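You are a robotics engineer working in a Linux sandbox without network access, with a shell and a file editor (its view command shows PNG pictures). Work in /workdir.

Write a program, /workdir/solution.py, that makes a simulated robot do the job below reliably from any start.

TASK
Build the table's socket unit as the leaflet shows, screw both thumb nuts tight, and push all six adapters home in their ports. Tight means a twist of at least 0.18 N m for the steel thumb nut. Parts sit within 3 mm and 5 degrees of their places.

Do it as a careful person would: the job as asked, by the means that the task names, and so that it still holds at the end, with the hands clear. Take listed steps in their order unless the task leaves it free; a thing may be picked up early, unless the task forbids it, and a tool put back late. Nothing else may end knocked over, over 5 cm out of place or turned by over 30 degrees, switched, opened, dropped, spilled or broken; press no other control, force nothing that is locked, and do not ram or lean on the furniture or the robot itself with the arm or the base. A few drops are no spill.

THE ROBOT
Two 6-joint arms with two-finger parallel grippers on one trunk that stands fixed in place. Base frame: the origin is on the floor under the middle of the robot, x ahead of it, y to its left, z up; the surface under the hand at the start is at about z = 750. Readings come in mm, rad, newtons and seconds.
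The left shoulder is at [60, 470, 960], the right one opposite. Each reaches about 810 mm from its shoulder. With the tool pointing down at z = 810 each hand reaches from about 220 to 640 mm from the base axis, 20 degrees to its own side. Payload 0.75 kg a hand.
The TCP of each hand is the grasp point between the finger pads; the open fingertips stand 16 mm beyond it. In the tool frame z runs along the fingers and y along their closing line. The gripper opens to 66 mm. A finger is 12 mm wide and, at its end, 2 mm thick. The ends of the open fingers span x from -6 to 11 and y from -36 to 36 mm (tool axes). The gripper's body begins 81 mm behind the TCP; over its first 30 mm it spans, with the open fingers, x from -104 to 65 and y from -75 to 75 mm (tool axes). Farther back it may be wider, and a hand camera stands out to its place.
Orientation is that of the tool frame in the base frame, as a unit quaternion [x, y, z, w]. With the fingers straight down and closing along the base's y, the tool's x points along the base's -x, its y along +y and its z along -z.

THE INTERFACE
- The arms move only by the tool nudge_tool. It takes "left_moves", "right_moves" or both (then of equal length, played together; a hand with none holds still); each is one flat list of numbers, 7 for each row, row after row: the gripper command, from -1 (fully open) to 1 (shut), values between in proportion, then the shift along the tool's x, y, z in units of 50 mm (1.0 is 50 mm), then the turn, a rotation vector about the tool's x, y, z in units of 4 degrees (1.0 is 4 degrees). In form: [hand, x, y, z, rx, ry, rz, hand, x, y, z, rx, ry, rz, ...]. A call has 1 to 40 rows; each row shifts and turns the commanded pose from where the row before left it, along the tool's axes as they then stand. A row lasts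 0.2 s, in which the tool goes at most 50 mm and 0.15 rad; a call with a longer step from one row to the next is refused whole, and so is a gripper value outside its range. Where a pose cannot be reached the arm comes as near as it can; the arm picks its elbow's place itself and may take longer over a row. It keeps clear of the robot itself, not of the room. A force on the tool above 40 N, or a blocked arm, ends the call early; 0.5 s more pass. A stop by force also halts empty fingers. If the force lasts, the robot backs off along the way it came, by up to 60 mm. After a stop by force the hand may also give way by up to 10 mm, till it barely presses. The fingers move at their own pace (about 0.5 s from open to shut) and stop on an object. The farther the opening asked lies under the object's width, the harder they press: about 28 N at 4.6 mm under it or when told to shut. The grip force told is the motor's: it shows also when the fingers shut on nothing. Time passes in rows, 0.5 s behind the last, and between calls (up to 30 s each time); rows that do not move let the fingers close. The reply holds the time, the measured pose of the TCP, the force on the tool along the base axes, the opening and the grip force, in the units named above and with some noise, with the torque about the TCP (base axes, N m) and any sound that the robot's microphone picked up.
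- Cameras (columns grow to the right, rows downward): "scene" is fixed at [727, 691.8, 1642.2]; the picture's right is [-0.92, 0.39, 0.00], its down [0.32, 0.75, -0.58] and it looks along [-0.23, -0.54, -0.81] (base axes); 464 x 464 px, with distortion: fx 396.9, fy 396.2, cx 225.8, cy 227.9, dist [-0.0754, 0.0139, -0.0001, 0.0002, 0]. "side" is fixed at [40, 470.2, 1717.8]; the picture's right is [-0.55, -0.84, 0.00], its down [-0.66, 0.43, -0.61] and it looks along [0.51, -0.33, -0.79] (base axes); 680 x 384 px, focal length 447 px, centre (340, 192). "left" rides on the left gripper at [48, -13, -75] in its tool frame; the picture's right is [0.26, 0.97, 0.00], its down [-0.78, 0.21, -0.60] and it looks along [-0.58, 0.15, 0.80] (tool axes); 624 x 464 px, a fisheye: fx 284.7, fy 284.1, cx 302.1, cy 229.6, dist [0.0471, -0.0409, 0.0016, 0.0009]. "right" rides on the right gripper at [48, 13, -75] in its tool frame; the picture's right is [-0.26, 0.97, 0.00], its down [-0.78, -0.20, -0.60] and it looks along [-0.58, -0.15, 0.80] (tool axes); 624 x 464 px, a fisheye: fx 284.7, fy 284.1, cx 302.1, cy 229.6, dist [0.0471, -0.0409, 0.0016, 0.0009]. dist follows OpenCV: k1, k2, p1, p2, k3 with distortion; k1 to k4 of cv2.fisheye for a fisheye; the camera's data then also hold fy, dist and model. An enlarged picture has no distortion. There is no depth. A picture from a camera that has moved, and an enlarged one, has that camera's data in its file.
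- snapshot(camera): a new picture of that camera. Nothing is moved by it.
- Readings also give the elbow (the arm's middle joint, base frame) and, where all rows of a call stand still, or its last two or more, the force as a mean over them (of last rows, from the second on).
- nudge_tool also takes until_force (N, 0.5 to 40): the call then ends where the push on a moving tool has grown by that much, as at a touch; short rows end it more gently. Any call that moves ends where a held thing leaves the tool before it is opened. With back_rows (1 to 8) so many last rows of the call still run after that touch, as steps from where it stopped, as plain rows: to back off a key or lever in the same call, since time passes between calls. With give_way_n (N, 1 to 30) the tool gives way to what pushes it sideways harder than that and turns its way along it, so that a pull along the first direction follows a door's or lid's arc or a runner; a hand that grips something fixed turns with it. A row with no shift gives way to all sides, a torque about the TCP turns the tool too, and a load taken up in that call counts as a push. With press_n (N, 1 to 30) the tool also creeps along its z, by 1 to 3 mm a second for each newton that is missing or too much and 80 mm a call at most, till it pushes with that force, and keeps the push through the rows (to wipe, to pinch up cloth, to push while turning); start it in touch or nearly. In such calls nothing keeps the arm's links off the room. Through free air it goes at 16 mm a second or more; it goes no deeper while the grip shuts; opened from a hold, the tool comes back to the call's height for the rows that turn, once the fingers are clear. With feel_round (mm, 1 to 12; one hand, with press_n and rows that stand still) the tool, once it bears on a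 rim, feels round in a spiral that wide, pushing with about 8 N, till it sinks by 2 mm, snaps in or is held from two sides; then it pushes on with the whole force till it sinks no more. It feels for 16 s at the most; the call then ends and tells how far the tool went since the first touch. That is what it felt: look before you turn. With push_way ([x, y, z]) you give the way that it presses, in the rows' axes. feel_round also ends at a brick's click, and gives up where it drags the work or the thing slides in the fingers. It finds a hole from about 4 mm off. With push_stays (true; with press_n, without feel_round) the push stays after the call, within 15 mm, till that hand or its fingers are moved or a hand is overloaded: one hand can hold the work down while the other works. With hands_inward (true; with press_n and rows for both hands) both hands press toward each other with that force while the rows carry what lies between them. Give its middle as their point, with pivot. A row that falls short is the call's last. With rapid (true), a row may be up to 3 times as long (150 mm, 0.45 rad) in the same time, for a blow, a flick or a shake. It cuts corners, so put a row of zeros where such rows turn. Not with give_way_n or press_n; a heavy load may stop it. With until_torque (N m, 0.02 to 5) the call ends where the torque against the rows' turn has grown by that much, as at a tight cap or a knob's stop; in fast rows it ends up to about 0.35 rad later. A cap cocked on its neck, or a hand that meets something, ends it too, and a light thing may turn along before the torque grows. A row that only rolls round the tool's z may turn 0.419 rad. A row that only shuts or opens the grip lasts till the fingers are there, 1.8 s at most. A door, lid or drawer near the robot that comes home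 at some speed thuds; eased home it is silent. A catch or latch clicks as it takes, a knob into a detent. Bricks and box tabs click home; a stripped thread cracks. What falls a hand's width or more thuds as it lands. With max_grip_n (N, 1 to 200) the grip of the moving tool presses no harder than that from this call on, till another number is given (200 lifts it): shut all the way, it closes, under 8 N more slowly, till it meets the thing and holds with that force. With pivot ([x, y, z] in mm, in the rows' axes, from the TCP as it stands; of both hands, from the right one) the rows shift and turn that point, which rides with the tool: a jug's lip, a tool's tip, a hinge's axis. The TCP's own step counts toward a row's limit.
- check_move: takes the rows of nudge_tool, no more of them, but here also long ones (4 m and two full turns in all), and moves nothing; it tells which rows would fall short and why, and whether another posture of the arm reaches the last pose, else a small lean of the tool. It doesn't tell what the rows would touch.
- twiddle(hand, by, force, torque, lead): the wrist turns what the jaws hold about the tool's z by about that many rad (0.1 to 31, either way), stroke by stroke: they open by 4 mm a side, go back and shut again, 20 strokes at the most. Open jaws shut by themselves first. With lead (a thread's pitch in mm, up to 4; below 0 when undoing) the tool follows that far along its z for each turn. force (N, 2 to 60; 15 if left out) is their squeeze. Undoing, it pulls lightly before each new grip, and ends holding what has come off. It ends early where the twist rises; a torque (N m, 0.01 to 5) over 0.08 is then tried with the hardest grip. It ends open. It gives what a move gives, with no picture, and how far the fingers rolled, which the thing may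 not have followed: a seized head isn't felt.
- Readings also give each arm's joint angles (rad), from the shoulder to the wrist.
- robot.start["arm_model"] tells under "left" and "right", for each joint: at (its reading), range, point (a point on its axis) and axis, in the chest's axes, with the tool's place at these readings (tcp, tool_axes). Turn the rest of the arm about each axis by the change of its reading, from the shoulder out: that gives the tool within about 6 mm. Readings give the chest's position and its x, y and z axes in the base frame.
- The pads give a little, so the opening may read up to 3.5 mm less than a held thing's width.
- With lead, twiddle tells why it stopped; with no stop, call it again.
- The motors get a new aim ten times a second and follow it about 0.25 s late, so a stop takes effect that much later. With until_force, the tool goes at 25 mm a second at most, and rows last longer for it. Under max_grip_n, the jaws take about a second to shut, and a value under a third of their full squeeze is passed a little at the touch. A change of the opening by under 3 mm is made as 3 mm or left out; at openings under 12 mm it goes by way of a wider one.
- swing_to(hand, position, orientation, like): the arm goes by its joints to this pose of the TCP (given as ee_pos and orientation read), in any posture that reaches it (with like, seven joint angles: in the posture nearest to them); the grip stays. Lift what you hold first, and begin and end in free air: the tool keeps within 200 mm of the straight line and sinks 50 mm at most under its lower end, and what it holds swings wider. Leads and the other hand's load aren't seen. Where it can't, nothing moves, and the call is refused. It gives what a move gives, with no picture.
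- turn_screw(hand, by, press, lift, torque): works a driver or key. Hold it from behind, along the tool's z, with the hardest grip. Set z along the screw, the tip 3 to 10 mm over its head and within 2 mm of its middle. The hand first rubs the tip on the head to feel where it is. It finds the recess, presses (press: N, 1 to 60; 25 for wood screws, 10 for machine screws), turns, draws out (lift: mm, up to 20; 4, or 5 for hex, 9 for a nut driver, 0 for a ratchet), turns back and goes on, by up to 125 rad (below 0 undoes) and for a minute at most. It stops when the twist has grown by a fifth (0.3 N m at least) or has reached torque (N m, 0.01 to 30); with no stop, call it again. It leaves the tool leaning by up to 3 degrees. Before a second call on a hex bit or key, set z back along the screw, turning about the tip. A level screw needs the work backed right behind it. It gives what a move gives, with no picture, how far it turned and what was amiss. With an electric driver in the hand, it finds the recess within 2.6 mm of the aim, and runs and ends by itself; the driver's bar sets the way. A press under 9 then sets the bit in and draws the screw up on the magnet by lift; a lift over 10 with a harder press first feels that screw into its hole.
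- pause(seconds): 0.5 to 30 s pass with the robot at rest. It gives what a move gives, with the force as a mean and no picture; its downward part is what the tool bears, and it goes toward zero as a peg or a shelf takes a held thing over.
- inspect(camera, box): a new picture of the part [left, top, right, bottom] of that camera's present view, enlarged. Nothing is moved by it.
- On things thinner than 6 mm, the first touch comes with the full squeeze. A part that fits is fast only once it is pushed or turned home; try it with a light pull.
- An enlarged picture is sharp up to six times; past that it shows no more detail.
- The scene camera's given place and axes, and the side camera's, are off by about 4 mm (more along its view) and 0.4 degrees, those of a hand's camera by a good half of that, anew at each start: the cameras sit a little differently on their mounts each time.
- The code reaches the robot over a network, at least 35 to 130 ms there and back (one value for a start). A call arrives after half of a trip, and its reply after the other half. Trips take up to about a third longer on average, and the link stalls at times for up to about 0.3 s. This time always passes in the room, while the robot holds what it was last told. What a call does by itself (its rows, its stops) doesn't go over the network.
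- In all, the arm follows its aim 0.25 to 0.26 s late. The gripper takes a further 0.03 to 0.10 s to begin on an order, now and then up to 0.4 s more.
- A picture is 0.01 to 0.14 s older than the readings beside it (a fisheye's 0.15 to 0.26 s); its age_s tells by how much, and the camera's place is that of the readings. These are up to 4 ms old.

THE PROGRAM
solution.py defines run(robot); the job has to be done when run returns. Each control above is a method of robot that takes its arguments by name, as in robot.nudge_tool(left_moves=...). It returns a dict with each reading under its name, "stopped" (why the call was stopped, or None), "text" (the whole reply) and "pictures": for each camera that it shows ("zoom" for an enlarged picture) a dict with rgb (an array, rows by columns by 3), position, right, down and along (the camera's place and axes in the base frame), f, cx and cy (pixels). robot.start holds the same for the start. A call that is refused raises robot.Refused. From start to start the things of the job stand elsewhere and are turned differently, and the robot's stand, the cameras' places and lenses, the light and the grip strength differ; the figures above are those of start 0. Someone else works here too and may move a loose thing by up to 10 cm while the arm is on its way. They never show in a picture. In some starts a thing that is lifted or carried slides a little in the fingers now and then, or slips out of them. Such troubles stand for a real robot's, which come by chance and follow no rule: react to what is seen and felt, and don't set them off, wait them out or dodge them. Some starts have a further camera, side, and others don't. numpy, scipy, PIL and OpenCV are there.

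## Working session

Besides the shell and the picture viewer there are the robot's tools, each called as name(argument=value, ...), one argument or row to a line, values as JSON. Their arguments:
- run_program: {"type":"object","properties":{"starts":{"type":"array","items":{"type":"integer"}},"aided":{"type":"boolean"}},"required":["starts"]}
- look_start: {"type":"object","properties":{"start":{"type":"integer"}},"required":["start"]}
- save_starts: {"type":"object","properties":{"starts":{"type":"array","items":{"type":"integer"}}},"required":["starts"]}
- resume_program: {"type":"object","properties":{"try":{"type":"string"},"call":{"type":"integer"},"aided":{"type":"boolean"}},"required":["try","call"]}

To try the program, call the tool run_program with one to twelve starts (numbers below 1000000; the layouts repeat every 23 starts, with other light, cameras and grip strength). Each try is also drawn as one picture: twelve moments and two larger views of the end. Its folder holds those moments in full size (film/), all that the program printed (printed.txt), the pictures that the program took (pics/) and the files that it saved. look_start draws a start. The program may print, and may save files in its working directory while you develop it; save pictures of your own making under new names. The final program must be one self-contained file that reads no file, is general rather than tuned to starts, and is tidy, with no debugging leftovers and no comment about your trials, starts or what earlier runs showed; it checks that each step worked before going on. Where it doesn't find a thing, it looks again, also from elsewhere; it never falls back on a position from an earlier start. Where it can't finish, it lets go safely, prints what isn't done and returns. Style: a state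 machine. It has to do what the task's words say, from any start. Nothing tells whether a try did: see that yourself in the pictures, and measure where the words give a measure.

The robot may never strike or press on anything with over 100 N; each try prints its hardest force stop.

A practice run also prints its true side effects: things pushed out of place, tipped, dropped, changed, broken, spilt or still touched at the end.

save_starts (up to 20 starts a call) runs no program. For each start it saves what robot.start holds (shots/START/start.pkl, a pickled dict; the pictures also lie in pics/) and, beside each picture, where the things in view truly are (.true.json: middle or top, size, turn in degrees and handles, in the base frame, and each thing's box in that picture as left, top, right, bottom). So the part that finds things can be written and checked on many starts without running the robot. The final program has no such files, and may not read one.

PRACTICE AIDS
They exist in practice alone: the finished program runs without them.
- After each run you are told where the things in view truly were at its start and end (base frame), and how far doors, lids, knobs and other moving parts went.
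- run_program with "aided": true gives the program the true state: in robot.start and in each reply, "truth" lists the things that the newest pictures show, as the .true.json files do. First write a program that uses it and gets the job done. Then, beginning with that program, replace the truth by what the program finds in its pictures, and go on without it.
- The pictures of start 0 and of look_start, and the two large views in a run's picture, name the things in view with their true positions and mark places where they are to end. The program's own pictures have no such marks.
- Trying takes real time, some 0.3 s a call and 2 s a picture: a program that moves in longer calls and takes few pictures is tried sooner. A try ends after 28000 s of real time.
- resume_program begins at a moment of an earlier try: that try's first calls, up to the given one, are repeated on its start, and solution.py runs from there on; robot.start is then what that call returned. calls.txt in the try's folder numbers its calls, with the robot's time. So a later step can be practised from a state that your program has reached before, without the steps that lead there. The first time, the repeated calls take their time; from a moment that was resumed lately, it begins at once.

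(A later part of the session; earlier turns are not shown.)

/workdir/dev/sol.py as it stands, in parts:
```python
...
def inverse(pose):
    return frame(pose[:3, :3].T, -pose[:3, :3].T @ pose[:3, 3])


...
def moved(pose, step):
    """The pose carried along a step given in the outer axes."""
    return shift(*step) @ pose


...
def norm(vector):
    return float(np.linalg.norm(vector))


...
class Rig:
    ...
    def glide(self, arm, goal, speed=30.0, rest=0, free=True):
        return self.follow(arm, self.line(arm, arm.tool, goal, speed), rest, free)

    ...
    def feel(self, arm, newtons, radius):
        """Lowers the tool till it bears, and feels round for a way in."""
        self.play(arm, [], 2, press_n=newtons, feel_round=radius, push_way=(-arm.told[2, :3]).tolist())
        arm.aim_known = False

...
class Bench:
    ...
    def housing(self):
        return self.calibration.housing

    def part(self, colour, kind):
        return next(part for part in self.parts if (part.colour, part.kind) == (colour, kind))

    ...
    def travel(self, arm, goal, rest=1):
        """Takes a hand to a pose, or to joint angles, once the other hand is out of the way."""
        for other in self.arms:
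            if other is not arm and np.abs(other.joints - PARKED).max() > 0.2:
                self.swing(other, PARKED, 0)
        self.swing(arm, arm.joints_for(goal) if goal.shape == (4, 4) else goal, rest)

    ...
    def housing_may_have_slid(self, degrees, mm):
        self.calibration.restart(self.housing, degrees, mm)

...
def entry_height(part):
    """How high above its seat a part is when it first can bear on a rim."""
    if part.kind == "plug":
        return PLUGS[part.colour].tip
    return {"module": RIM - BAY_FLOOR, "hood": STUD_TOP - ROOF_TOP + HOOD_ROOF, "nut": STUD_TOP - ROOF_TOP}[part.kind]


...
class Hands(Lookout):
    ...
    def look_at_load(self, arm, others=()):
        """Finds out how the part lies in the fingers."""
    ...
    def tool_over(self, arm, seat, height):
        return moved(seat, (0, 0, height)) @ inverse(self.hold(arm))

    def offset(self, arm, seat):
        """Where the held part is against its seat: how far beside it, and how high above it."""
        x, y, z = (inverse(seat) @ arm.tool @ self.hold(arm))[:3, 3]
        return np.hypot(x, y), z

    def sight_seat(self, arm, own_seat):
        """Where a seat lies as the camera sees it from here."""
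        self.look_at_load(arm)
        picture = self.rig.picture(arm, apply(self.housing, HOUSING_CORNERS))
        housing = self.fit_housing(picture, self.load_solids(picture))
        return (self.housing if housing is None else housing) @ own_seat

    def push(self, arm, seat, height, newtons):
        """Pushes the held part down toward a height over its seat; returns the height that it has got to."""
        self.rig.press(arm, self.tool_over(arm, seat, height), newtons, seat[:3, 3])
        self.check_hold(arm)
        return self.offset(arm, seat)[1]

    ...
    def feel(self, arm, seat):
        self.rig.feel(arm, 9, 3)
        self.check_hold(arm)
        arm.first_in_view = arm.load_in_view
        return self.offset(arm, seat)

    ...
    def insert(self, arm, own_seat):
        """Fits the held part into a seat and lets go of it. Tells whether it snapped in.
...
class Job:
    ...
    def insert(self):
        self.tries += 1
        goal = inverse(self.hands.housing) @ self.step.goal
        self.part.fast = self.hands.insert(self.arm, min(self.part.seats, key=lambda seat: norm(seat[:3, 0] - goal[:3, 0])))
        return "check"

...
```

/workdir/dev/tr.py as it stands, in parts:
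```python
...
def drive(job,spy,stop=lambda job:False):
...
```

```bash
cd /workdir; cat > solution.py <<'EOF'
import sys; sys.path.insert(0,'/workdir/dev')
from tr import *
@logged
def run(robot):
    spy=Spy(robot); job=Job(spy); drive(job,spy,lambda j:j.state=='choose')
    b=job.hands; rig=b.rig
    for p in b.parts: p.done=p.name!='orange module'
    drive(job,spy,lambda j:j.state=='insert')
    arm=job.arm; part=job.part; goal=inverse(b.housing)@job.step.goal
    own=min(part.seats,key=lambda seat:norm(seat[:3,0]-goal[:3,0])); entry=entry_height(part); seat=b.housing@own
    b.travel(arm,b.tool_over(arm,seat,LIFT+3)); b.look_at_load(arm)
    for force,off in ((2,(2.5,0)),(2,(2.0,1.5)),(4,(2.5,0)),(4,(-2.5,0)),(4,(2,-1.5)),(9,(-2.5,0)),(9,(2.5,0))):
        print('=== force',force,off)
        rig.glide(arm,b.tool_over(arm,seat,entry+20),15); rig.glide(arm,b.tool_over(arm,seat,entry+13),6,rest=1)
        seat=b.sight_seat(arm,own); s2=moved(seat,(*off,0))
        for h in(9,6,3): rig.glide(arm,b.tool_over(arm,s2,entry+h),4)
        rig.glide(arm,b.tool_over(arm,s2,entry-1),3,free=False); b.push(arm,s2,entry-2,3); b.look_at_load(arm)
        rig.feel(arm,force,3); b.look_at_load(arm)
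        rig.glide(arm,moved(arm.tool,(0,0,max(entry+8-b.offset(arm,seat)[1],5))),8,free=False); b.housing_may_have_slid(0.3,1.0)
EOF
```

```text
(no output)
```

run_program(
  starts=[106,4],
  aided=true,
)

```text
start 106: the program ran to its end; ended at 313 s after 164 calls; force stops 0; side effects: su audio is still touched; picture: runs/033_start106/film.png
truly, at the start (base frame, mm): switch module middle [650.0, 350.0, 777.0], turned -90.0 degrees; mains module middle [470.0, 445.0, 776.0], turned -90.0 degrees; mains module middle [458.0, 159.0, 771.0], turned -30.0 degrees; data module middle [650.0, 460.0, 776.0], turned -90.0 degrees; video module middle [736.0, 393.0, 771.0], turned 36.0 degrees; network module middle [623.0, 524.0, 771.0], turned 95.0 degrees; audio module middle [650.0, 405.0, 776.0], turned -90.0 degrees; socket hood middle [665.0, 100.0, 760.0], turned -90.0 degrees; charger middle [455.0, 53.0, 761.0], turned 128.0 degrees; charger middle [538.0, -324.0, 761.0], turned 96.0 degrees; memory stick middle [550.0, -155.0, 790.0], turned -90.0 degrees; video receiver middle [605.0, -245.0, 795.0], turned -90.0 degrees; network adapter middle [655.0, -245.0, 788.0], turned -90.0 degrees; audio receiver middle [605.0, -155.0, 786.0], turned -90.0 degrees; steel thumb nut middle [436.0, -52.0, 758.0], turned 179.0 degrees; steel thumb nut middle [470.0, -240.0, 766.0], turned -90.0 degrees
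truly, at the end (base frame, mm): switch module middle [649.0, 351.0, 777.0], turned -90.0 degrees; mains module middle [469.0, 445.0, 776.0], turned -90.0 degrees; mains module middle [458.0, 159.0, 771.0], turned -30.0 degrees; data module middle [649.0, 460.0, 776.0], turned -90.0 degrees; video module middle [736.0, 393.0, 771.0], turned 36.0 degrees; network module middle [623.0, 524.0, 771.0], turned 95.0 degrees; audio module middle [554.0, -18.0, 797.0], turned 89.0 degrees; socket hood middle [665.0, 100.0, 760.0], turned -90.0 degrees; charger middle [455.0, 53.0, 761.0], turned 128.0 degrees; charger middle [538.0, -324.0, 761.0], turned 96.0 degrees; memory stick middle [550.0, -155.0, 790.0], turned -90.0 degrees; video receiver middle [605.0, -245.0, 795.0], turned -90.0 degrees; network adapter middle [655.0, -245.0, 788.0], turned -90.0 degrees; audio receiver middle [605.0, -155.0, 786.0], turned -90.0 degrees; steel thumb nut middle [436.0, -52.0, 758.0], turned 179.0 degrees; steel thumb nut middle [470.0, -240.0, 766.0], turned -90.0 degrees
CRASH

start 4: the program ran to its end; ended at 443 s after 264 calls; force stops 0; side effects: su audio is still touched; picture: runs/033_start4/film.png
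truly, at the start (base frame, mm): switch module middle [472.0, 45.0, 772.0], turned -88.0 degrees; mains module middle [470.0, 245.0, 776.0], turned -90.0 degrees; mains module middle [593.0, 317.0, 771.0], turned 93.0 degrees; data module middle [650.0, 260.0, 776.0], turned -90.0 degrees; video module middle [470.0, 150.0, 776.0], turned -90.0 degrees; network module middle [493.0, 318.0, 771.0], turned -14.0 degrees; audio module middle [650.0, 205.0, 776.0], turned -90.0 degrees; socket hood middle [669.0, -75.0, 760.0], turned -89.0 degrees; charger middle [435.0, -506.0, 761.0], turned 12.0 degrees; charger middle [423.0, -313.0, 766.0], turned -2.0 degrees; memory stick middle [550.0, -355.0, 790.0], turned -90.0 degrees; video receiver middle [605.0, -445.0, 795.0], turned -90.0 degrees; network adapter middle [655.0, -445.0, 788.0], turned -90.0 degrees; audio receiver middle [605.0, -355.0, 786.0], turned -90.0 degrees; steel thumb nut middle [428.0, -245.0, 758.0], turned 147.0 degrees; steel thumb nut middle [470.0, -440.0, 766.0], turned -90.0 degrees
truly, at the end (base frame, mm): switch module middle [472.0, 45.0, 772.0], turned -88.0 degrees; mains module middle [469.0, 245.0, 776.0], turned -90.0 degrees; mains module middle [593.0, 317.0, 771.0], turned 93.0 degrees; data module middle [649.0, 260.0, 776.0], turned -90.0 degrees; video module middle [469.0, 150.0, 776.0], turned -90.0 degrees; network module middle [493.0, 318.0, 771.0], turned -14.0 degrees; audio module middle [569.0, -209.0, 805.0], turned -89.0 degrees; socket hood middle [669.0, -75.0, 760.0], turned -89.0 degrees; charger middle [435.0, -506.0, 761.0], turned 12.0 degrees; charger middle [423.0, -313.0, 766.0], turned -2.0 degrees; memory stick middle [550.0, -355.0, 790.0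], turned -90.0 degrees; video receiver middle [605.0, -445.0, 795.0], turned -90.0 degrees; network adapter middle [655.0, -445.0, 788.0], turned -90.0 degrees; audio receiver middle [605.0, -355.0, 786.0], turned -90.0 degrees; steel thumb nut middle [428.0, -245.0, 758.0], turned 147.0 degrees; steel thumb nut middle [470.0, -440.0, 766.0], turned -90.0 degrees
```

```bash
cd /workdir; for s in 106 4; do grep "TAKE" runs/033_start$s/log.txt | tail -1; awk '/=== force/{f=1} f' runs/033_start$s/log.txt | grep -v "crept\|housing" | sed 's/nudge_tool the \(left\|right\) tool went since the first touch//; s/TRUE audio module/T/' | cut -c1-130; done
```

```text
 195.3 [105] TAKE orange module right w27 50L>50L to [580.  -8.]
=== force 2 (2.5, 0)
 226.8     #58 load sup 0.90 n 40 change [ 0.2  0.2 -0.5] r[ 0.2  -0.41 -0.14] w 26.0 T [568.0, -12.0, 811.0] y90.0 t2
 226.8     seat rel [ 1.   1.  33.7] r[ 0.76  0.33 -0.12]
 234.1     press 3 rel [ 0.1  5.2 20.1] r[0.55 0.   0.12] F [-11. -14.  11.]
 234.1     #60 load sup 0.90 n 58 change [-0.1 -0.3  1.4] r[-0.35  1.79  0.32] w 26.0 T [572.0, -11.0, 798.0] y90.0 t2
 251.1       ! : [-2.2, -0.4, -5.4]
 251.1     feel rel [ 0.4  3.6 14.1] r[-0.79  0.81  0.86] F [0. 2. 7.]
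 251.1     #61 load sup 0.76 n 43 change [-1.4  0.6 -3.2] r[-0.36 -6.56  0.11] w 26.0 T [571.0, -11.0, 794.0] y91.0 t11
=== force 2 (2.0, 1.5)
 256.2     #62 load sup 0.91 n 70 change [ 0.8 -0.2  0.7] r[ 0.19 -3.91  0.09] w 26.0 T [568.0, -11.0, 811.0] y90.0 t5
 256.2     seat rel [-0.2  1.6 33.5] r[ 3.83  0.02 -0.14]
 261.9       ! nudge_tool right hand out of reach, approached as far as the arm can: row 3 (row 3: joint 2 at its end (1 is at the
 264.0       ! nudge_tool right hand out of reach, approached as far as the arm can: row 3 (row 3: joint 2 at its end (1 is at the
 264.0     press 3 rel [ 3.8  0.3 19.1] r[ 0.49 -1.46  0.61] F [5. 9. 9.]
 264.0     #64 load sup 0.87 n 70 change [-0.  -0.1  0. ] r[0.16 0.05 0.03] w 26.0 T [567.0, -14.0, 797.0] y91.0 t2
 278.7       ! nudge_tool right hand out of reach, approached as far as the arm can: row 2 (row 2: joint 2 at its end (1 is at the
 278.7     feel rel [-0.7 -1.1  2.6] r[ 3.58 -0.07 -0.56] F [ 0. -0.  7.]
 278.7     #65 load sup 0.83 n 58 change [-0.4 -0.1  0.5] r[ 0.1   1.58 -0.15] w 26.0 T [565.0, -10.0, 780.0] y89.0 t3
=== force 4 (2.5, 0)
 284.2     #66 load sup 0.91 n 67 change [ 0.4  0.3 -0.8] r[-0.07 -1.42 -0.29] w 26.0 T [566.0, -14.0, 803.0] y90.0 t1
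 284.2     seat rel [ 1.4  3.4 25.4] r[ 1.24 -0.74  1.03]
 290.6     press 3 rel [-1.6  4.8 20. ] r[0.65 0.61 0.13] F [-13. -15.  11.]
 290.6     #68 load sup 0.84 n 93 change [-0.1 -0.3  0.6] r[0.34 0.85 0.15] w 26.0 T [566.0, -11.0, 797.0] y89.0 t1
 307.7       ! nudge_tool right hand out of reach, approached as far as the arm can: row 2 (row 2: joint 2 at its end (1 is at the
 307.7     feel rel [ 0.1  5.  16.7] r[0.07 0.39 1.16] F [-2. -1.  9.]
 307.7     #69 load sup 0.88 n 82 change [-0.7 -0.1 -0.5] r[ 0.05 -6.47  0.13] w 26.0 T [568.0, -12.0, 795.0] y90.0 t7
=== force 4 (-2.5, 0)
 312.1       ! nudge_tool right hand out of reach, approached as far as the arm can: row 1 (row 1: joint 2 at its end (1 is at the
 312.1     #70 load sup 0.87 n 97 change [ 0.2  0.1 -0.2] r[-0.   -0.07 -0.05] w 26.0 T [554.0, -18.0, 797.0] y89.0 t1
 312.1     seat rel [ 6.  -8.1 19.3] r[-1.02 -0.64 -0.37]
Traceback (most recent call last):
  File "/workdir/dev/hz.py", line 44, in run
    try: fn(robot)
         ~~^^^^^^^
  File "solution.py", line 16, in run
    for h in(9,6,3): rig.glide(arm,b.tool_over(arm,s2,entry+h),4)
                     ~~~~~~~~~^^^^^^^^^^^^^^^^^^^^^^^^^^^^^^^^^^^
  File "/workdir/dev/tr.py", line 21, in g
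    r=f(s,*a,**k); after(s,r,*a,**k); return r
  File "/workdir/dev/sol.py", line 1095, in glide
    return self.follow(arm, self.line(arm, arm.tool, goal, speed), rest, free)
                            ~~~~~~~~~^^^^^^^^^^^^^^^^^^^^^^^^^^^^
  File "/workdir/dev/sol.py", line 1083, in line
    raise Blocked("a straight way is out of reach")
sol.Blocked: a straight way is out of reach
real 285 s
 252.9 [155] TAKE orange module right w45 20H>20H to [ 560. -215.]
=== force 2 (2.5, 0)
 274.7     #79 load sup 0.81 n 80 change [-0. -0. -0.] r[ 0.04 -0.15  0.02] w 44.0 T [565.0, -211.0, 808.0] y-90.0 t0
 274.7     seat rel [ 0.7 -0.1 29.2] r[-0.35 -0.22 -0.03]
 281.1     press 3 rel [-0.6  0.5 16.8] r[-0.58  0.16 -0.3 ] F [-3. -2. 13.]
 281.1     #81 load sup 0.80 n 80 change [ 0. -0. -0.] r[-0.01 -0.06 -0.05] w 44.0 T [566.0, -210.0, 796.0] y-90.0 t1
 286.1       ! : [-0.3, -0.7, -16.7] | stopped in row 2 (right hand): it sank and bears again, or is held from two sides; th
 286.1     feel rel [ 0.3 -0.1  0.5] r[-0.68 -0.19  0.02] F [-2. -1.  6.]
 286.1     #82 load sup 0.79 n 79 change [-0.3 -0.   0.1] r[-0.22 -0.58 -0.17] w 44.0 T [565.0, -210.0, 779.0] y-90.0 t1
=== force 2 (2.0, 1.5)
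 291.0     #83 load sup 0.81 n 79 change [-0.   0.   0.1] r[-0.21  0.05 -0.07] w 44.0 T [562.0, -210.0, 808.0] y-90.0 t1
 291.0     seat rel [ 0.5 -3.7 28.6] r[-0.46 -0.05  0.06]
 297.6     press 3 rel [-1.8  3.3 17.9] r[0.27 0.23 0.01] F [-1. -0.  9.]
 297.6     #85 load sup 0.81 n 79 change [ 0.1  0.  -0.1] r[0.14 0.06 0.02] w 44.0 T [569.0, -208.0, 797.0] y-90.0 t1
 305.3       ! : [-3.4, -2.4, -17.9] | stopped in row 2 (right hand): it sank and bears again, or is held from two sides; th
 305.3     feel rel [ 0.5 -0.2  0.4] r[-0.18  0.35  0.2 ] F [2. 1. 6.]
 305.3     #86 load sup 0.80 n 79 change [-0.1  0.  -0.1] r[-0.05 -0.35 -0.02] w 44.0 T [565.0, -211.0, 779.0] y-90.0 t1
=== force 4 (2.5, 0)
 310.0     #87 load sup 0.82 n 79 change [ 0.1  0.  -0. ] r[0.09 0.19 0.12] w 44.0 T [568.0, -209.0, 812.0] y-90.0 t1
 310.0     seat rel [-1.4  2.  33.4] r[ 0.39  0.6  -0.11]
 316.6     press 3 rel [-1.7  4.7 17.7] r[ 0.46  0.39 -0.12] F [ 4.  1. 10.]
 316.6     #89 load sup 0.80 n 80 change [ 0.2 -0.  -0.1] r[0.25 0.32 0.19] w 44.0 T [570.0, -208.0, 797.0] y-90.0 t1
 333.4       ! : [-1.1, -1.4, -0.5]
 333.4     feel rel [-0.6  3.7 18. ] r[ 0.7   0.83 -0.38] F [1. 0. 8.]
 333.4     #90 load sup 0.80 n 75 change [ 0.1  0.  -0.1] r[-0.16 -0.84 -0.1 ] w 44.0 T [569.0, -210.0, 797.0] y-90.0 t1
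=== force 4 (-2.5, 0)
 338.0     #91 load sup 0.86 n 102 change [-0. -0. -0.] r[-0.02 -0.09  0.07] w 44.0 T [567.0, -210.0, 810.0] y-90.0 t0
 338.0     seat rel [ 0.6  1.4 31.9] r[0.15 0.02 0.02]
 344.3     press 3 rel [ 1.2 -1.  14.4] r[ 0.28 -0.1  -0.07] F [5. 1. 4.]
 344.3     #93 load sup 0.82 n 75 change [ 0.1 -0.  -0. ] r[ 0.16  0.38 -0.01] w 44.0 T [565.0, -211.0, 793.0] y-90.0 t0
 362.6       ! : [-0.2, 0.4, -0.4]
 362.6     feel rel [ 0.1 -0.2 -0.1] r[ 1.06  0.76 -1.63] F [4. 1. 8.]
 362.6     #94 load sup 0.81 n 102 change [ 0.1  0.1 -0.4] r[ 0.49 -0.45 -0.03] w 44.0 T [565.0, -210.0, 779.0] y-91.0 t1
=== force 4 (2, -1.5)
 367.3     #95 load sup 0.87 n 102 change [-0.2 -0.1  0.1] r[ 0.02 -0.41 -0.05] w 44.0 T [566.0, -210.0, 811.0] y-90.0 t0
 367.3     seat rel [ 0.3  0.3 32. ] r[ 0.23 -0.36  0.08]
 374.1     press 3 rel [ 1.5  2.9 18. ] r[0.24 0.37 0.2 ] F [ 3.  0. 11.]
 374.1     #97 load sup 0.82 n 102 change [ 0.1 -0.  -0. ] r[0.04 0.09 0.  ] w 44.0 T [568.0, -212.0, 797.0] y-90.0 t0
 382.7       ! : [-3.2, 1.0, -17.9] | stopped in row 2 (right hand): it sank and bears again, or is held from two sides; the
 382.7     feel rel [ 0.7 -0.4  0.6] r[-0.17  0.38  0.05] F [0. 1. 7.]
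 382.7     #98 load sup 0.78 n 102 change [-0.  0. -0.] r[-0.05 -0.1  -0.02] w 44.0 T [565.0, -211.0, 779.0] y-90.0 t0
=== force 9 (-2.5, 0)
 387.6     #99 load sup 0.86 n 102 change [-0. -0.  0.] r[-0.06 -0.08  0.02] w 44.0 T [565.0, -210.0, 808.0] y-90.0 t0
 387.6     seat rel [-0.2 -0.8 29.1] r[ 0.32 -0.18 -0.16]
 393.6     press 3 rel [ 0.9 -1.  13.3] r[ 0.4   0.32 -0.06] F [-5. -1.  5.]
 393.6     #101 load sup 0.84 n 102 change [ 0.3  0.1 -0.1] r[ 0.04  0.6  -0.1 ] w 44.0 T [564.0, -211.0, 792.0] y-90.0 t0
 412.1       ! : [-0.4, -0.1, -0.1]
 412.1     feel rel [-0.1 -0.8  0.2] r[ 1.28  1.6  -0.08] F [ 2.  1. 10.]
 412.1     #102 load sup 0.81 n 102 change [-0.2  0.  -0.2] r[ 0.21 -1.43 -0.02] w 44.0 T [564.0, -211.0, 779.0] y-90.0 t1
=== force 9 (2.5, 0)
 417.0     #103 load sup 0.87 n 102 change [ 0.  -0.1  0.1] r[0.12 0.28 0.12] w 44.0 T [568.0, -209.0, 810.0] y-90.0 t0
 417.0     seat rel [-0.6  2.5 31.2] r[0.32 0.44 0.06]
 424.0     press 3 rel [-0.9  3.8 17.9] r[0.5  0.32 0.19] F [-5. -2. 11.]
 424.0     #105 load sup 0.84 n 125 change [-0.1 -0.   0.1] r[-0.09 -0.1   0.02] w 44.0 T [569.0, -209.0, 797.0] y-90.0 t0
 440.9       ! : [-0.8, -0.3, -0.4]
 440.9     feel rel [-0.5  3.1 17.4] r[1.19 0.51 1.18] F [ 1. -1. 11.]
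 440.9     #106 load sup 0.85 n 125 change [ 0.   0.  -0.1] r[-0.08 -0.21 -0.01] w 44.0 T [568.0, -210.0, 797.0] y-89.0 t1
real 432 s
```

```bash
cd /workdir; wc -l src/*.py; cat build.py; cat dev/whole.py; cat dev/ed.py; ls runs | tail -20
```

```text
    10 src/00_head.py
   125 src/10_geometry.py
   258 src/20_shapes.py
   257 src/30_vision.py
    99 src/35_search.py
   367 src/40_arm.py
   133 src/50_room.py
   200 src/55_things.py
   136 src/60_plan.py
   202 src/70_bench.py
   258 src/75_lookout.py
   325 src/80_hands.py
   100 src/85_nuts.py
   195 src/90_job.py
  2665 total
import glob,sys
src='\n\n'.join(open(f).read() for f in sorted(glob.glob('/workdir/src/*.py')))
open('/workdir/dev/sol.py','w').write(src)
if 'final' in sys.argv: open('/workdir/solution.py','w').write(src)
import sys; sys.path.insert(0,'/workdir/dev')
from tr import *
@logged
def run(robot):
    spy=Spy(robot); job=Job(spy); drive(job,spy,lambda j:j.state=='choose')
    if robot.start.get('truth'): report(job.hands,layout_of(spy))
    drive(job,spy)
def sub(path,a,b,count=1):
    if not path.startswith('/'):
        import glob; path=glob.glob('/workdir/src/'+path+'*')[0]
    s=open(path).read(); assert a in s,(path,a); open(path,'w').write(s.replace(a,b,count))
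def cut(path,a,b,new):
    "replace from marker a up to (not including) marker b; b=None: to the end"
    if not path.startswith('/'):
        import glob; path=glob.glob('/workdir/src/'+path+'*')[0]
    s=open(path).read(); i=s.index(a); j=len(s) if b is None else s.index(b,i+1); open(path,'w').write(s[:i]+new+s[j:])
030_start95
030_start96
030_start97
030_start98
030_start99
031_start96
032_start104
032_start105
032_start106
032_start107
032_start108
032_start109
032_start110
032_start111
032_start112
032_start113
032_start114
032_start122
033_start106
033_start4
```

```bash
cd /workdir; cat src/00_head.py src/10_geometry.py src/40_arm.py
```

```text
"""Builds the table socket unit."""
import itertools
from collections import namedtuple

import cv2
import numpy as np
from numpy.lib.stride_tricks import sliding_window_view
from scipy.optimize import least_squares
from scipy.spatial import ConvexHull
from scipy.spatial.transform import Rotation
# ---------------------------------------------------------------- geometry

X, Y, Z = np.eye(3)
rad = np.radians


def rot(vector):
    return cv2.Rodrigues(np.asarray(vector, float))[0]


def rotvec(matrix):
    return Rotation.from_matrix(matrix[:3, :3]).as_rotvec()


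def frame(rotation=None, origin=(0, 0, 0)):
    pose = np.eye(4)
    if rotation is not None:
        pose[:3, :3] = rotation
    pose[:3, 3] = origin
    return pose


def shift(x=0.0, y=0.0, z=0.0):
    return frame(None, (x, y, z))


def turn(axis, angle):
    return frame(rot(np.asarray(axis) * angle))


def inverse(pose):
    return frame(pose[:3, :3].T, -pose[:3, :3].T @ pose[:3, 3])


def apply(pose, points):
    return np.asarray(points, float) @ pose[:3, :3].T + pose[:3, 3]


def moved(pose, step):
    """The pose carried along a step given in the outer axes."""
    return shift(*step) @ pose


def unit(vector):
    return vector / (np.linalg.norm(vector, axis=-1, keepdims=True) + 1e-12)


def norm(vector):
    return float(np.linalg.norm(vector))


def wrap(angle):
    return (angle + np.pi) % (2 * np.pi) - np.pi


def heading(vector):
    return np.arctan2(vector[1], vector[0])


def toward(point, eye, z):
    """Where the way from a point to an eye has the height z."""
    return point + (eye - point) * (z - point[2]) / (eye[2] - point[2])


def angle_between(a, b):
    return float(np.arccos(np.clip(unit(a) @ unit(b), -1, 1)))


def small_move(twist):
    """The pose change for six numbers: a rotation vector, then a shift."""
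    return frame(rot(twist[:3]), twist[3:])


def twist_of(pose):
    return np.r_[rotvec(pose), pose[:3, 3]]


def adjoint(pose):
    """Carries twists from the pose's own axes into the outer ones."""
    rotation, (x, y, z) = pose[:3, :3], pose[:3, 3]
    out = np.zeros((6, 6))
    out[:3, :3] = out[3:, 3:] = rotation
    out[3:, :3] = np.array([[0, -z, y], [z, 0, -x], [-y, x, 0]]) @ rotation
    return out


def spread(pose, degrees, mm):
    """Covariance, in the outer axes, of an error about and along a pose's own axes."""
    columns = adjoint(pose) * np.r_[rad(degrees) * np.ones(3), mm * np.ones(3)]
    return columns @ columns.T


def carried(pose, covariance):
    columns = adjoint(pose)
    return columns @ covariance @ columns.T


def between(a, b, part):
    """The pose that lies this part of the way from a to b."""
    step = inverse(a) @ b
    return a @ frame(rot(rotvec(step) * part), step[:3, 3] * part)


def box_corners(low, high):
    return np.array(list(itertools.product(*zip(low, high))), float)


def hull_planes(points, margin=0.0):
    """Rows (normal, offset) of the convex hull; inside, normal . x + offset < 0."""
    planes = np.unique(np.round(ConvexHull(points).equations, 5), axis=0)
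    planes[:, 3] -= margin
    return planes


def box_planes(low, high):
    return np.r_[np.c_[-np.eye(3), low], np.c_[np.eye(3), -np.asarray(high, float)]]


def planes_in(pose, planes):
    return planes @ inverse(pose)


def box_solids(boxes, margin=0.0):
    """The planes round boxes that are given as (pose, low corner, high corner)."""
    return [planes_in(pose, box_planes(np.subtract(low, margin), np.add(high, margin))) for pose, low, high in boxes]
# ---------------------------------------------------------------- the arms

TABLE_Z = 750.0
UPPER_ARM, UPPER_BEND, FOREARM, HAND = np.hypot(60, 300), np.arctan2(60, 300), 300.0, 199.7
JOINT_LOW = np.array([-1.7, -1.2, 0.50, -2.2, 0.18, -2.9])
JOINT_HIGH = np.array([2.2, 1.205, 2.60, 2.2, 2.10, 2.9])
SAG = np.array([0, -41e-6, -25e-6, 0, 0, 0])
FRICTION = np.array([1.0, 12.0, 4.5, 2.5, 3.5, 4.5]) / 1000
STIFFNESS = np.array([80.0, 260.0, 260.0, 70.0, 100.0, 30.0]) * 1000
FULL_OPENING = 66.0


def hand_pointing(yaw, tilt=0.0):
    """The tool with its -x toward yaw, and its fingers tilted that way from straight down."""
    return turn(Z, yaw) @ turn(Y, -tilt) @ frame(np.diag([-1.0, 1.0, -1.0]))


class Arm:
    """One arm: its geometry, its readings, the errors learnt so far, and what it was last told."""

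    def __init__(self, name, start):
        self.name = name
        self.side = 1 if name == "left" else -1
        self.shoulder = np.array([60.0, 470.0 * self.side, 960.0])
        self.signs = np.array([-self.side, 1, 1, -self.side, 1, -self.side])
        self.offsets, self.mount_error = np.zeros(6), np.zeros(6)
        self.slack = np.array([-FRICTION, FRICTION])
        self.read(start)
        self.camera = Picture(start["pictures"][name])
        self.told_mount = inverse(self.told) @ self.camera.told_pose
        self.aim, self.aim_joints, self.ways = self.told, self.readings, np.ones(6, int)
        self.aim_known = False
        self.grip = -1.0
        self.load = self.grasp = self.load_in_view = self.first_in_view = None

    def read(self, reply):
        name = self.name
        self.told = frame(Rotation.from_quat(reply[name + "_orientation"]).as_matrix(), reply[name + "_ee_pos"])
        coarse = np.delete(np.array(reply[name + "_joint angles"], float), 2)
        self.readings = coarse + np.clip(np.nan_to_num(self.joints_for(self.told) - coarse), -0.001, 0.001)
        self.opening, self.squeeze = reply[name + "_width"], reply[name + "_grasp_force"]
        self.force = np.array(reply.get(name + "_mean force", reply[name + "_wrist_force"]))
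        self.torque = np.array(reply[name + "_wrist_torque"])

    def chain(self, joints):
        """The tool's pose, a point on each joint's axis, and the axes."""
        angles = joints * self.signs
        waist = rot(Z * angles[0])
        upper = waist @ rot(Y * angles[1])
        fore = upper @ rot(Y * angles[2])
        rolled = fore @ rot(Z * angles[3])
        hand = rolled @ rot(Y * angles[4])
        elbow = self.shoulder + upper @ (60, 0, 300)
        wrist = elbow + FOREARM * fore[:, 2]
        tool = frame(hand @ rot(Z * angles[5]), wrist + HAND * hand[:, 2])
        axes = np.array([Z, waist[:, 1], waist[:, 1], fore[:, 2], rolled[:, 1], hand[:, 2]]) * self.signs[:, None]
        return tool, np.array([self.shoulder, self.shoulder, elbow, wrist, wrist, wrist]), axes

    def pose_at(self, joints):
        return self.chain(joints)[0]

    def twists(self, joints):
        """How the hand moves with each joint, as columns in the room's axes."""
        _, points, axes = self.chain(joints)
        return np.r_[axes.T, np.cross(points, axes).T]

    def joints_for(self, poses):
        """The joint angles for one tool pose or a stack of them; not a number out of reach."""
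        wrist = poses[..., :3, 3] - HAND * poses[..., :3, 2] - self.shoulder
        waist, out = np.arctan2(wrist[..., 1], wrist[..., 0]), np.hypot(wrist[..., 0], wrist[..., 1])
        cosine = ((wrist ** 2).sum(-1) - UPPER_ARM ** 2 - FOREARM ** 2) / (2 * UPPER_ARM * FOREARM)
        bend = np.arccos(np.where(np.abs(cosine) <= 1, cosine, np.nan))
        upper = np.arctan2(out, wrist[..., 2]) - np.arctan2(FOREARM * np.sin(bend), UPPER_ARM + FOREARM * cosine)
        c, s, cw, sw = np.cos(upper + bend), np.sin(upper + bend), np.cos(waist), np.sin(waist)
        fore = np.array([[c * cw, c * sw, -s], [-sw, cw, 0 * s], [s * cw, s * sw, c]])
        m = np.einsum("ij...,...jk->ik...", fore, poses[..., :3, :3])
        angles = [waist, upper - UPPER_BEND, bend + UPPER_BEND, np.arctan2(m[1, 2], m[0, 2]),
                  np.arccos(np.clip(m[2, 2], -1, 1)), np.arctan2(m[2, 1], -m[2, 0])]
        return np.stack(angles, -1) * self.signs

    def room_left(self, poses):
        """How far, in radians, the joints stay inside their working ranges; below 0 out of them."""
        readings = self.joints_for(poses) - self.offsets
        return np.nan_to_num(np.minimum(readings - JOINT_LOW, JOINT_HIGH - readings), nan=-1.0).min(-1)

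    def correction(self, readings):
        """Takes poses as the robot tells them to where they truly are."""
        return self.pose_at(readings + self.offsets) @ inverse(self.pose_at(readings))

    @property
    def joints(self):
        return self.readings + self.offsets

    @property
    def tool(self):
        return self.correction(self.readings) @ self.told

    @property
    def mount(self):
        return self.told_mount @ small_move(self.mount_error)

    def sag(self, joints):
        tool, points, axes = self.chain(joints)
        return SAG * (np.cross(apply(tool, (0, 0, -100)) - points, -Z) * axes).sum(1)

    def lead(self, joints, ways):
        """How far the motors' aim has to lie from the angles at which the joints are to come to rest."""
        return self.sag(joints) + self.slack[ways, np.arange(6)] - self.offsets

    def bend(self, joints, force, point):
        """How much farther the aim has to lie for the hand to push with a force at a point of the room."""
        return self.twists(joints).T @ np.r_[np.cross(point, force), force] / STIFFNESS

    def learn_slack(self, which):
        miss = np.clip(self.aim_joints - self.joints - self.lead(self.joints, self.ways), -0.02, 0.02) * which
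        self.slack += 0.25 * miss
        self.slack[self.ways, np.arange(6)] += 0.3 * miss

        """Sets the opening for the rows to come; an opening of 0 grips."""
        self.grip = float(np.clip(1 - 2 * opening / FULL_OPENING, -1, 1))


class Calibration:
    """Learns the joints' offsets, the cameras' seats and the housing's place from sightings of the housing."""

    ARM_DOUBT = np.r_[rad([1.2, 1.2, 1.2, 2.5, 2.5, 2.5]), rad([0.3] * 3), 1.5, 1.5, 3.0]
    HOUSING_DOUBT = np.r_[rad([0.02, 0.02, 6.0]), 40.0, 40.0, 0.2]
    UNEXPLAINED = 0.12, 0.4

    def __init__(self, arms):
        self.arms = arms
        self.covariance = np.diag(np.r_[self.ARM_DOUBT, self.ARM_DOUBT, self.HOUSING_DOUBT] ** 2)
        self.count = 0
        self.restart(None)

    def restart(self, housing, degrees=0.0, mm=0.0):
        """Goes on from what has been learnt so far, with a housing that may have slid about this pose."""
        self.housing = self.first_housing = housing
        self.covariance[24:, 24:] += np.diag([0, 0, rad(degrees), mm, mm, 0]) ** 2
        self.weights = np.linalg.inv(self.covariance)
        self.first_errors = self._errors()
        self.sightings = []

    def _errors(self):
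        return np.concatenate([np.r_[arm.offsets, arm.mount_error] for arm in self.arms])

    def _camera(self, arm, readings, told_camera):
        """A hand camera's pose, and how it depends on the unknowns."""
        pose = arm.correction(readings) @ told_camera @ small_move(arm.mount_error)
        slope = np.zeros((6, 30))
        first = 12 * self.arms.index(arm)
        slope[:, first:first + 12] = np.c_[arm.twists(readings + arm.offsets), adjoint(pose)]
        return pose, slope

    def _against_housing(self, slope):
        return slope - np.c_[np.zeros((6, 24)), adjoint(self.housing)]

    def place(self, picture):
        """Sets where a hand camera's picture was taken from, and how sure that is."""
        picture.pose, slope = self._camera(picture.arm, picture.readings, picture.told_pose)
        rest = spread(picture.pose, *self.UNEXPLAINED)
        picture.doubt = slope @ self.covariance @ slope.T + rest
        if self.housing is not None:
            slope = self._against_housing(slope)
            picture.housing_doubt = slope @ self.covariance @ slope.T + rest

    def gain(self, arm, joints):
        """How much a sighting from these joint angles would tell."""
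        readings = joints - arm.offsets
        camera, slope = self._camera(arm, readings, arm.pose_at(readings) @ arm.told_mount)
        slope, noise = self._against_housing(slope), spread(camera, *self.UNEXPLAINED)
        return np.linalg.slogdet(np.eye(6) + slope @ self.covariance @ slope.T @ np.linalg.inv(noise))[1] / 2

    def add(self, picture, fit):
        outward = adjoint(picture.pose)
        information = outward.T @ fit.evidence @ outward + 1e-6 * np.eye(6)
        noise = np.linalg.inv(information) + spread(np.eye(4), *self.UNEXPLAINED)
        self.sightings.append((picture.arm, picture.readings, picture.told_pose,
                               inverse(picture.pose) @ fit.pose, np.linalg.inv(noise)))
        self.count += 1
        for _ in range(3):
            self._improve()
        self.place(picture)

    def _improve(self):
        state = np.r_[self._errors() - self.first_errors, twist_of(inverse(self.first_housing) @ self.housing)]
        normal, pull = self.weights.copy(), -self.weights @ state
        for index, (arm, readings, told_camera, seen, information) in enumerate(self.sightings):
            camera, slope = self._camera(arm, readings, told_camera)
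            slope = adjoint(inverse(camera)) @ self._against_housing(slope)
            miss = twist_of(inverse(camera) @ self.housing @ inverse(seen))
            newest = index == len(self.sightings) - 1
            trust = 1.0 if newest and self.count < 9 else 1 / (1 + miss @ information @ miss / 40)
            normal += trust * slope.T @ information @ slope
            pull += trust * slope.T @ information @ miss
        self.covariance = np.linalg.inv(normal)
        step = self.covariance @ pull
        for arm, part in zip(self.arms, (step[:12], step[12:24])):
            arm.offsets, arm.mount_error = arm.offsets + part[:6], arm.mount_error + part[6:]
        self.housing = self.housing @ small_move(step[24:])


class Blocked(Exception):
    """A move was stopped or couldn't be made."""


def eased(count):
    """Parts of a way, one for each row, that begin and end gently."""
    speeds = np.minimum(np.minimum(np.arange(1, count + 1), np.arange(count, 0, -1)) / 2.5, 1.0)
    return np.cumsum(speeds) / speeds.sum()


def row_count(mm, radians, speed, spin):
    need = max(mm / speed, radians / spin)
    return int(np.ceil(need + 1.7)) if need > 1.2 else 1 + int(need > 0.4) + int(need > 0.8)


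class Rig:
    """Moves the arms and takes the pictures. Poses are true ones, as far as the calibration knows."""

    def __init__(self, robot):
        self.robot = robot
        self.reply = robot.start
        self.sounds = []
        self.left, self.right = self.arms = [Arm(name, robot.start) for name in ("left", "right")]
        self.calibration = Calibration(self.arms)

    def call(self, control, **arguments):
        try:
            self.reply = getattr(self.robot, control)(**arguments)
        except self.robot.Refused as refusal:
            raise Blocked(f"{control} was refused: {refusal}") from refusal
        for arm in self.arms:
            if arm.name + "_ee_pos" in self.reply:
                arm.read(self.reply)
            if arm.name + " hand out of reach" in self.reply["text"]:
                arm.aim_known = False
        if self.reply.get("heard"):
            self.sounds.append(str(self.reply["heard"]))
        return self.reply

    def snapped(self):
        return any("snap" in sound or "click" in sound for sound in self.sounds)

    def picture(self, arm, points=None, widest=200):
        """A picture from a hand's camera; if points are given, enlarged round them."""
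        if points is None:
            data = self.call("snapshot", camera=arm.name)["pictures"][arm.name]
        else:
            pixels = arm.camera.project(apply(inverse(arm.tool @ arm.mount), points))
            low, high = pixels.min(0), pixels.max(0)
            half = np.clip((high - low).max() / 2 + 14, 54, widest)
            middle = np.clip((low + high) / 2, half, arm.camera.size - half)
            box = [int(v) for v in (*middle - half, *middle + half)]
            data = self.call("inspect", camera=arm.name, box=box)["pictures"]["zoom"]
        picture = Picture(data)
        picture.arm, picture.readings = arm, arm.readings
        picture.blockers = [planes_in(inverse(arm.mount), planes) for planes in finger_solids(arm.opening)]
        self.calibration.place(picture)
        return picture

    def sync(self, arm, joints=None):
        """Gives the arm an absolute aim, so that rows start from a known one. Without joints it rests where it is."""
        joints = arm.joints if joints is None else joints
        aim_joints = joints - arm.offsets + arm.sag(joints) + arm.slack.mean(0)
        aim = arm.pose_at(aim_joints)
        self.call("swing_to", hand=arm.name, position=aim[:3, 3].tolist(),
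                  orientation=Rotation.from_matrix(aim[:3, :3]).as_quat().tolist(),
                  like=np.insert(aim_joints, 2, 0).tolist())
        arm.aim, arm.aim_joints, arm.aim_known = aim, aim_joints, not self.reply["stopped"]

    @staticmethod
    def rows_through(arm, aims):
        """Rows that lead the arm's aim through these joint angles."""
        rows = []
        for joints in aims:
            pose = arm.pose_at(joints)
            step = inverse(arm.aim) @ pose
            count = int(max(norm(step[:3, 3]) / 49, norm(rotvec(step)) / 0.147)) + 1
            for k in range(count):
                part = inverse(between(np.eye(4), step, k / count)) @ between(np.eye(4), step, (k + 1) / count)
                rows.append([arm.grip, *part[:3, 3] / 50, *rotvec(part) / rad(4)])
            arm.aim, arm.aim_joints = pose, joints
        return rows

    def play(self, arm, rows, rest=0, **options):
        """Plays rows, then some that stand still. Returns why they were stopped, if they were."""
        rows = rows + [[arm.grip] + [0.0] * 6] * rest
        for first in range(0, len(rows), 40):
            moves = {arm.name + "_moves": np.ravel(rows[first:first + 40]).tolist()}
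            if self.call("nudge_tool", **moves, **options)["stopped"]:
                arm.aim_known = False
                break
        return self.reply["stopped"]

    def follow(self, arm, path, rest=0, free=True):
        """Takes the arm along a path of joint angles, with a lead against weight and friction.

        free tells that it is to end in touch with nothing."""
        if not arm.aim_known:
            self.sync(arm)
        aims, first = [], arm.joints
        last = first
        for joints in path:
            turned = np.abs(joints - last) > 0.0015
            arm.ways = np.where(turned, joints > last, arm.ways).astype(int)
            last = np.where(turned, joints, last)
            aims.append(joints + arm.lead(joints, arm.ways))
        stopped = self.play(arm, self.rows_through(arm, aims), rest)
        if stopped and free:
            raise Blocked(stopped)
        if free and arm.aim_known:
            arm.learn_slack(np.abs(path[-1] - first) > 0.003)
        return stopped

    @staticmethod
    def line(arm, start, goal, speed=30.0, spin=0.1):
        """The joint angles along a straight way of the tool."""
        step = inverse(start) @ goal
        parts = eased(row_count(norm(step[:3, 3]), norm(rotvec(step)), speed, spin))
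        path = arm.joints_for(np.array([between(start, goal, part) for part in parts]))
        if np.isnan(path).any() or np.abs(np.diff(np.r_[[arm.joints_for(start)], path], axis=0)).max() > 1.0:
            raise Blocked("a straight way is out of reach")
        return list(path)

    @staticmethod
    def sweep(arm, start, goal):
        """The joint angles along an even turn of all joints."""
        poses = [arm.pose_at(start + (goal - start) * part) for part in np.linspace(0, 1, 7)]
        steps = [inverse(a) @ b for a, b in zip(poses, poses[1:])]
        mm, radians = max(norm(step[:3, 3]) for step in steps), max(norm(rotvec(step)) for step in steps)
        return [start + (goal - start) * part for part in eased(row_count(6 * mm, 6 * radians, 46, 0.138))]

    def glide(self, arm, goal, speed=30.0, rest=0, free=True):
        return self.follow(arm, self.line(arm, arm.tool, goal, speed), rest, free)

    def press(self, arm, goal, newtons, point, count=4):
        """Aims so that the tool, once it is in the goal, pushes straight down through a point of the room."""
        if not arm.aim_known:
            self.sync(arm)
        joints, lower = arm.joints_for(np.array([goal, moved(goal, -Z)]))
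        if np.isnan(joints + lower).any():
            raise Blocked("a push is out of reach")
        arm.ways = np.where(np.abs(lower - joints) > 2e-4, lower > joints, arm.ways).astype(int)
        aim = joints + arm.lead(joints, arm.ways) + arm.bend(joints, -newtons * Z, point)
        aims = [arm.aim_joints + (aim - arm.aim_joints) * (k + 1) / count for k in range(count)]
        return self.play(arm, self.rows_through(arm, aims), 2)

    def wind(self, arm, start, path, newtons, rest=0, **options):
        """Turns what the hand grips along a path of joint angles, leaning on it from above all the way."""
        aims = []
        for last, joints in zip([start, *path], path):
            turned = (np.abs(joints - last) > 2e-4) & (np.arange(6) != 1)
            arm.ways = np.where(turned, joints > last, arm.ways).astype(int)
            point = apply(arm.pose_at(joints), (0, 0, 10))
            aims.append(joints + arm.lead(joints, arm.ways) + arm.bend(joints, -newtons * Z, point))
        return self.play(arm, self.rows_through(arm, aims), rest, **options)

    def feel(self, arm, newtons, radius):
        """Lowers the tool till it bears, and feels round for a way in."""
        self.play(arm, [], 2, press_n=newtons, feel_round=radius, push_way=(-arm.told[2, :3]).tolist())
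        arm.aim_known = False

    def set_opening(self, arm, opening):
        arm.set_grip(opening)
        self.play(arm, [], 1)
```

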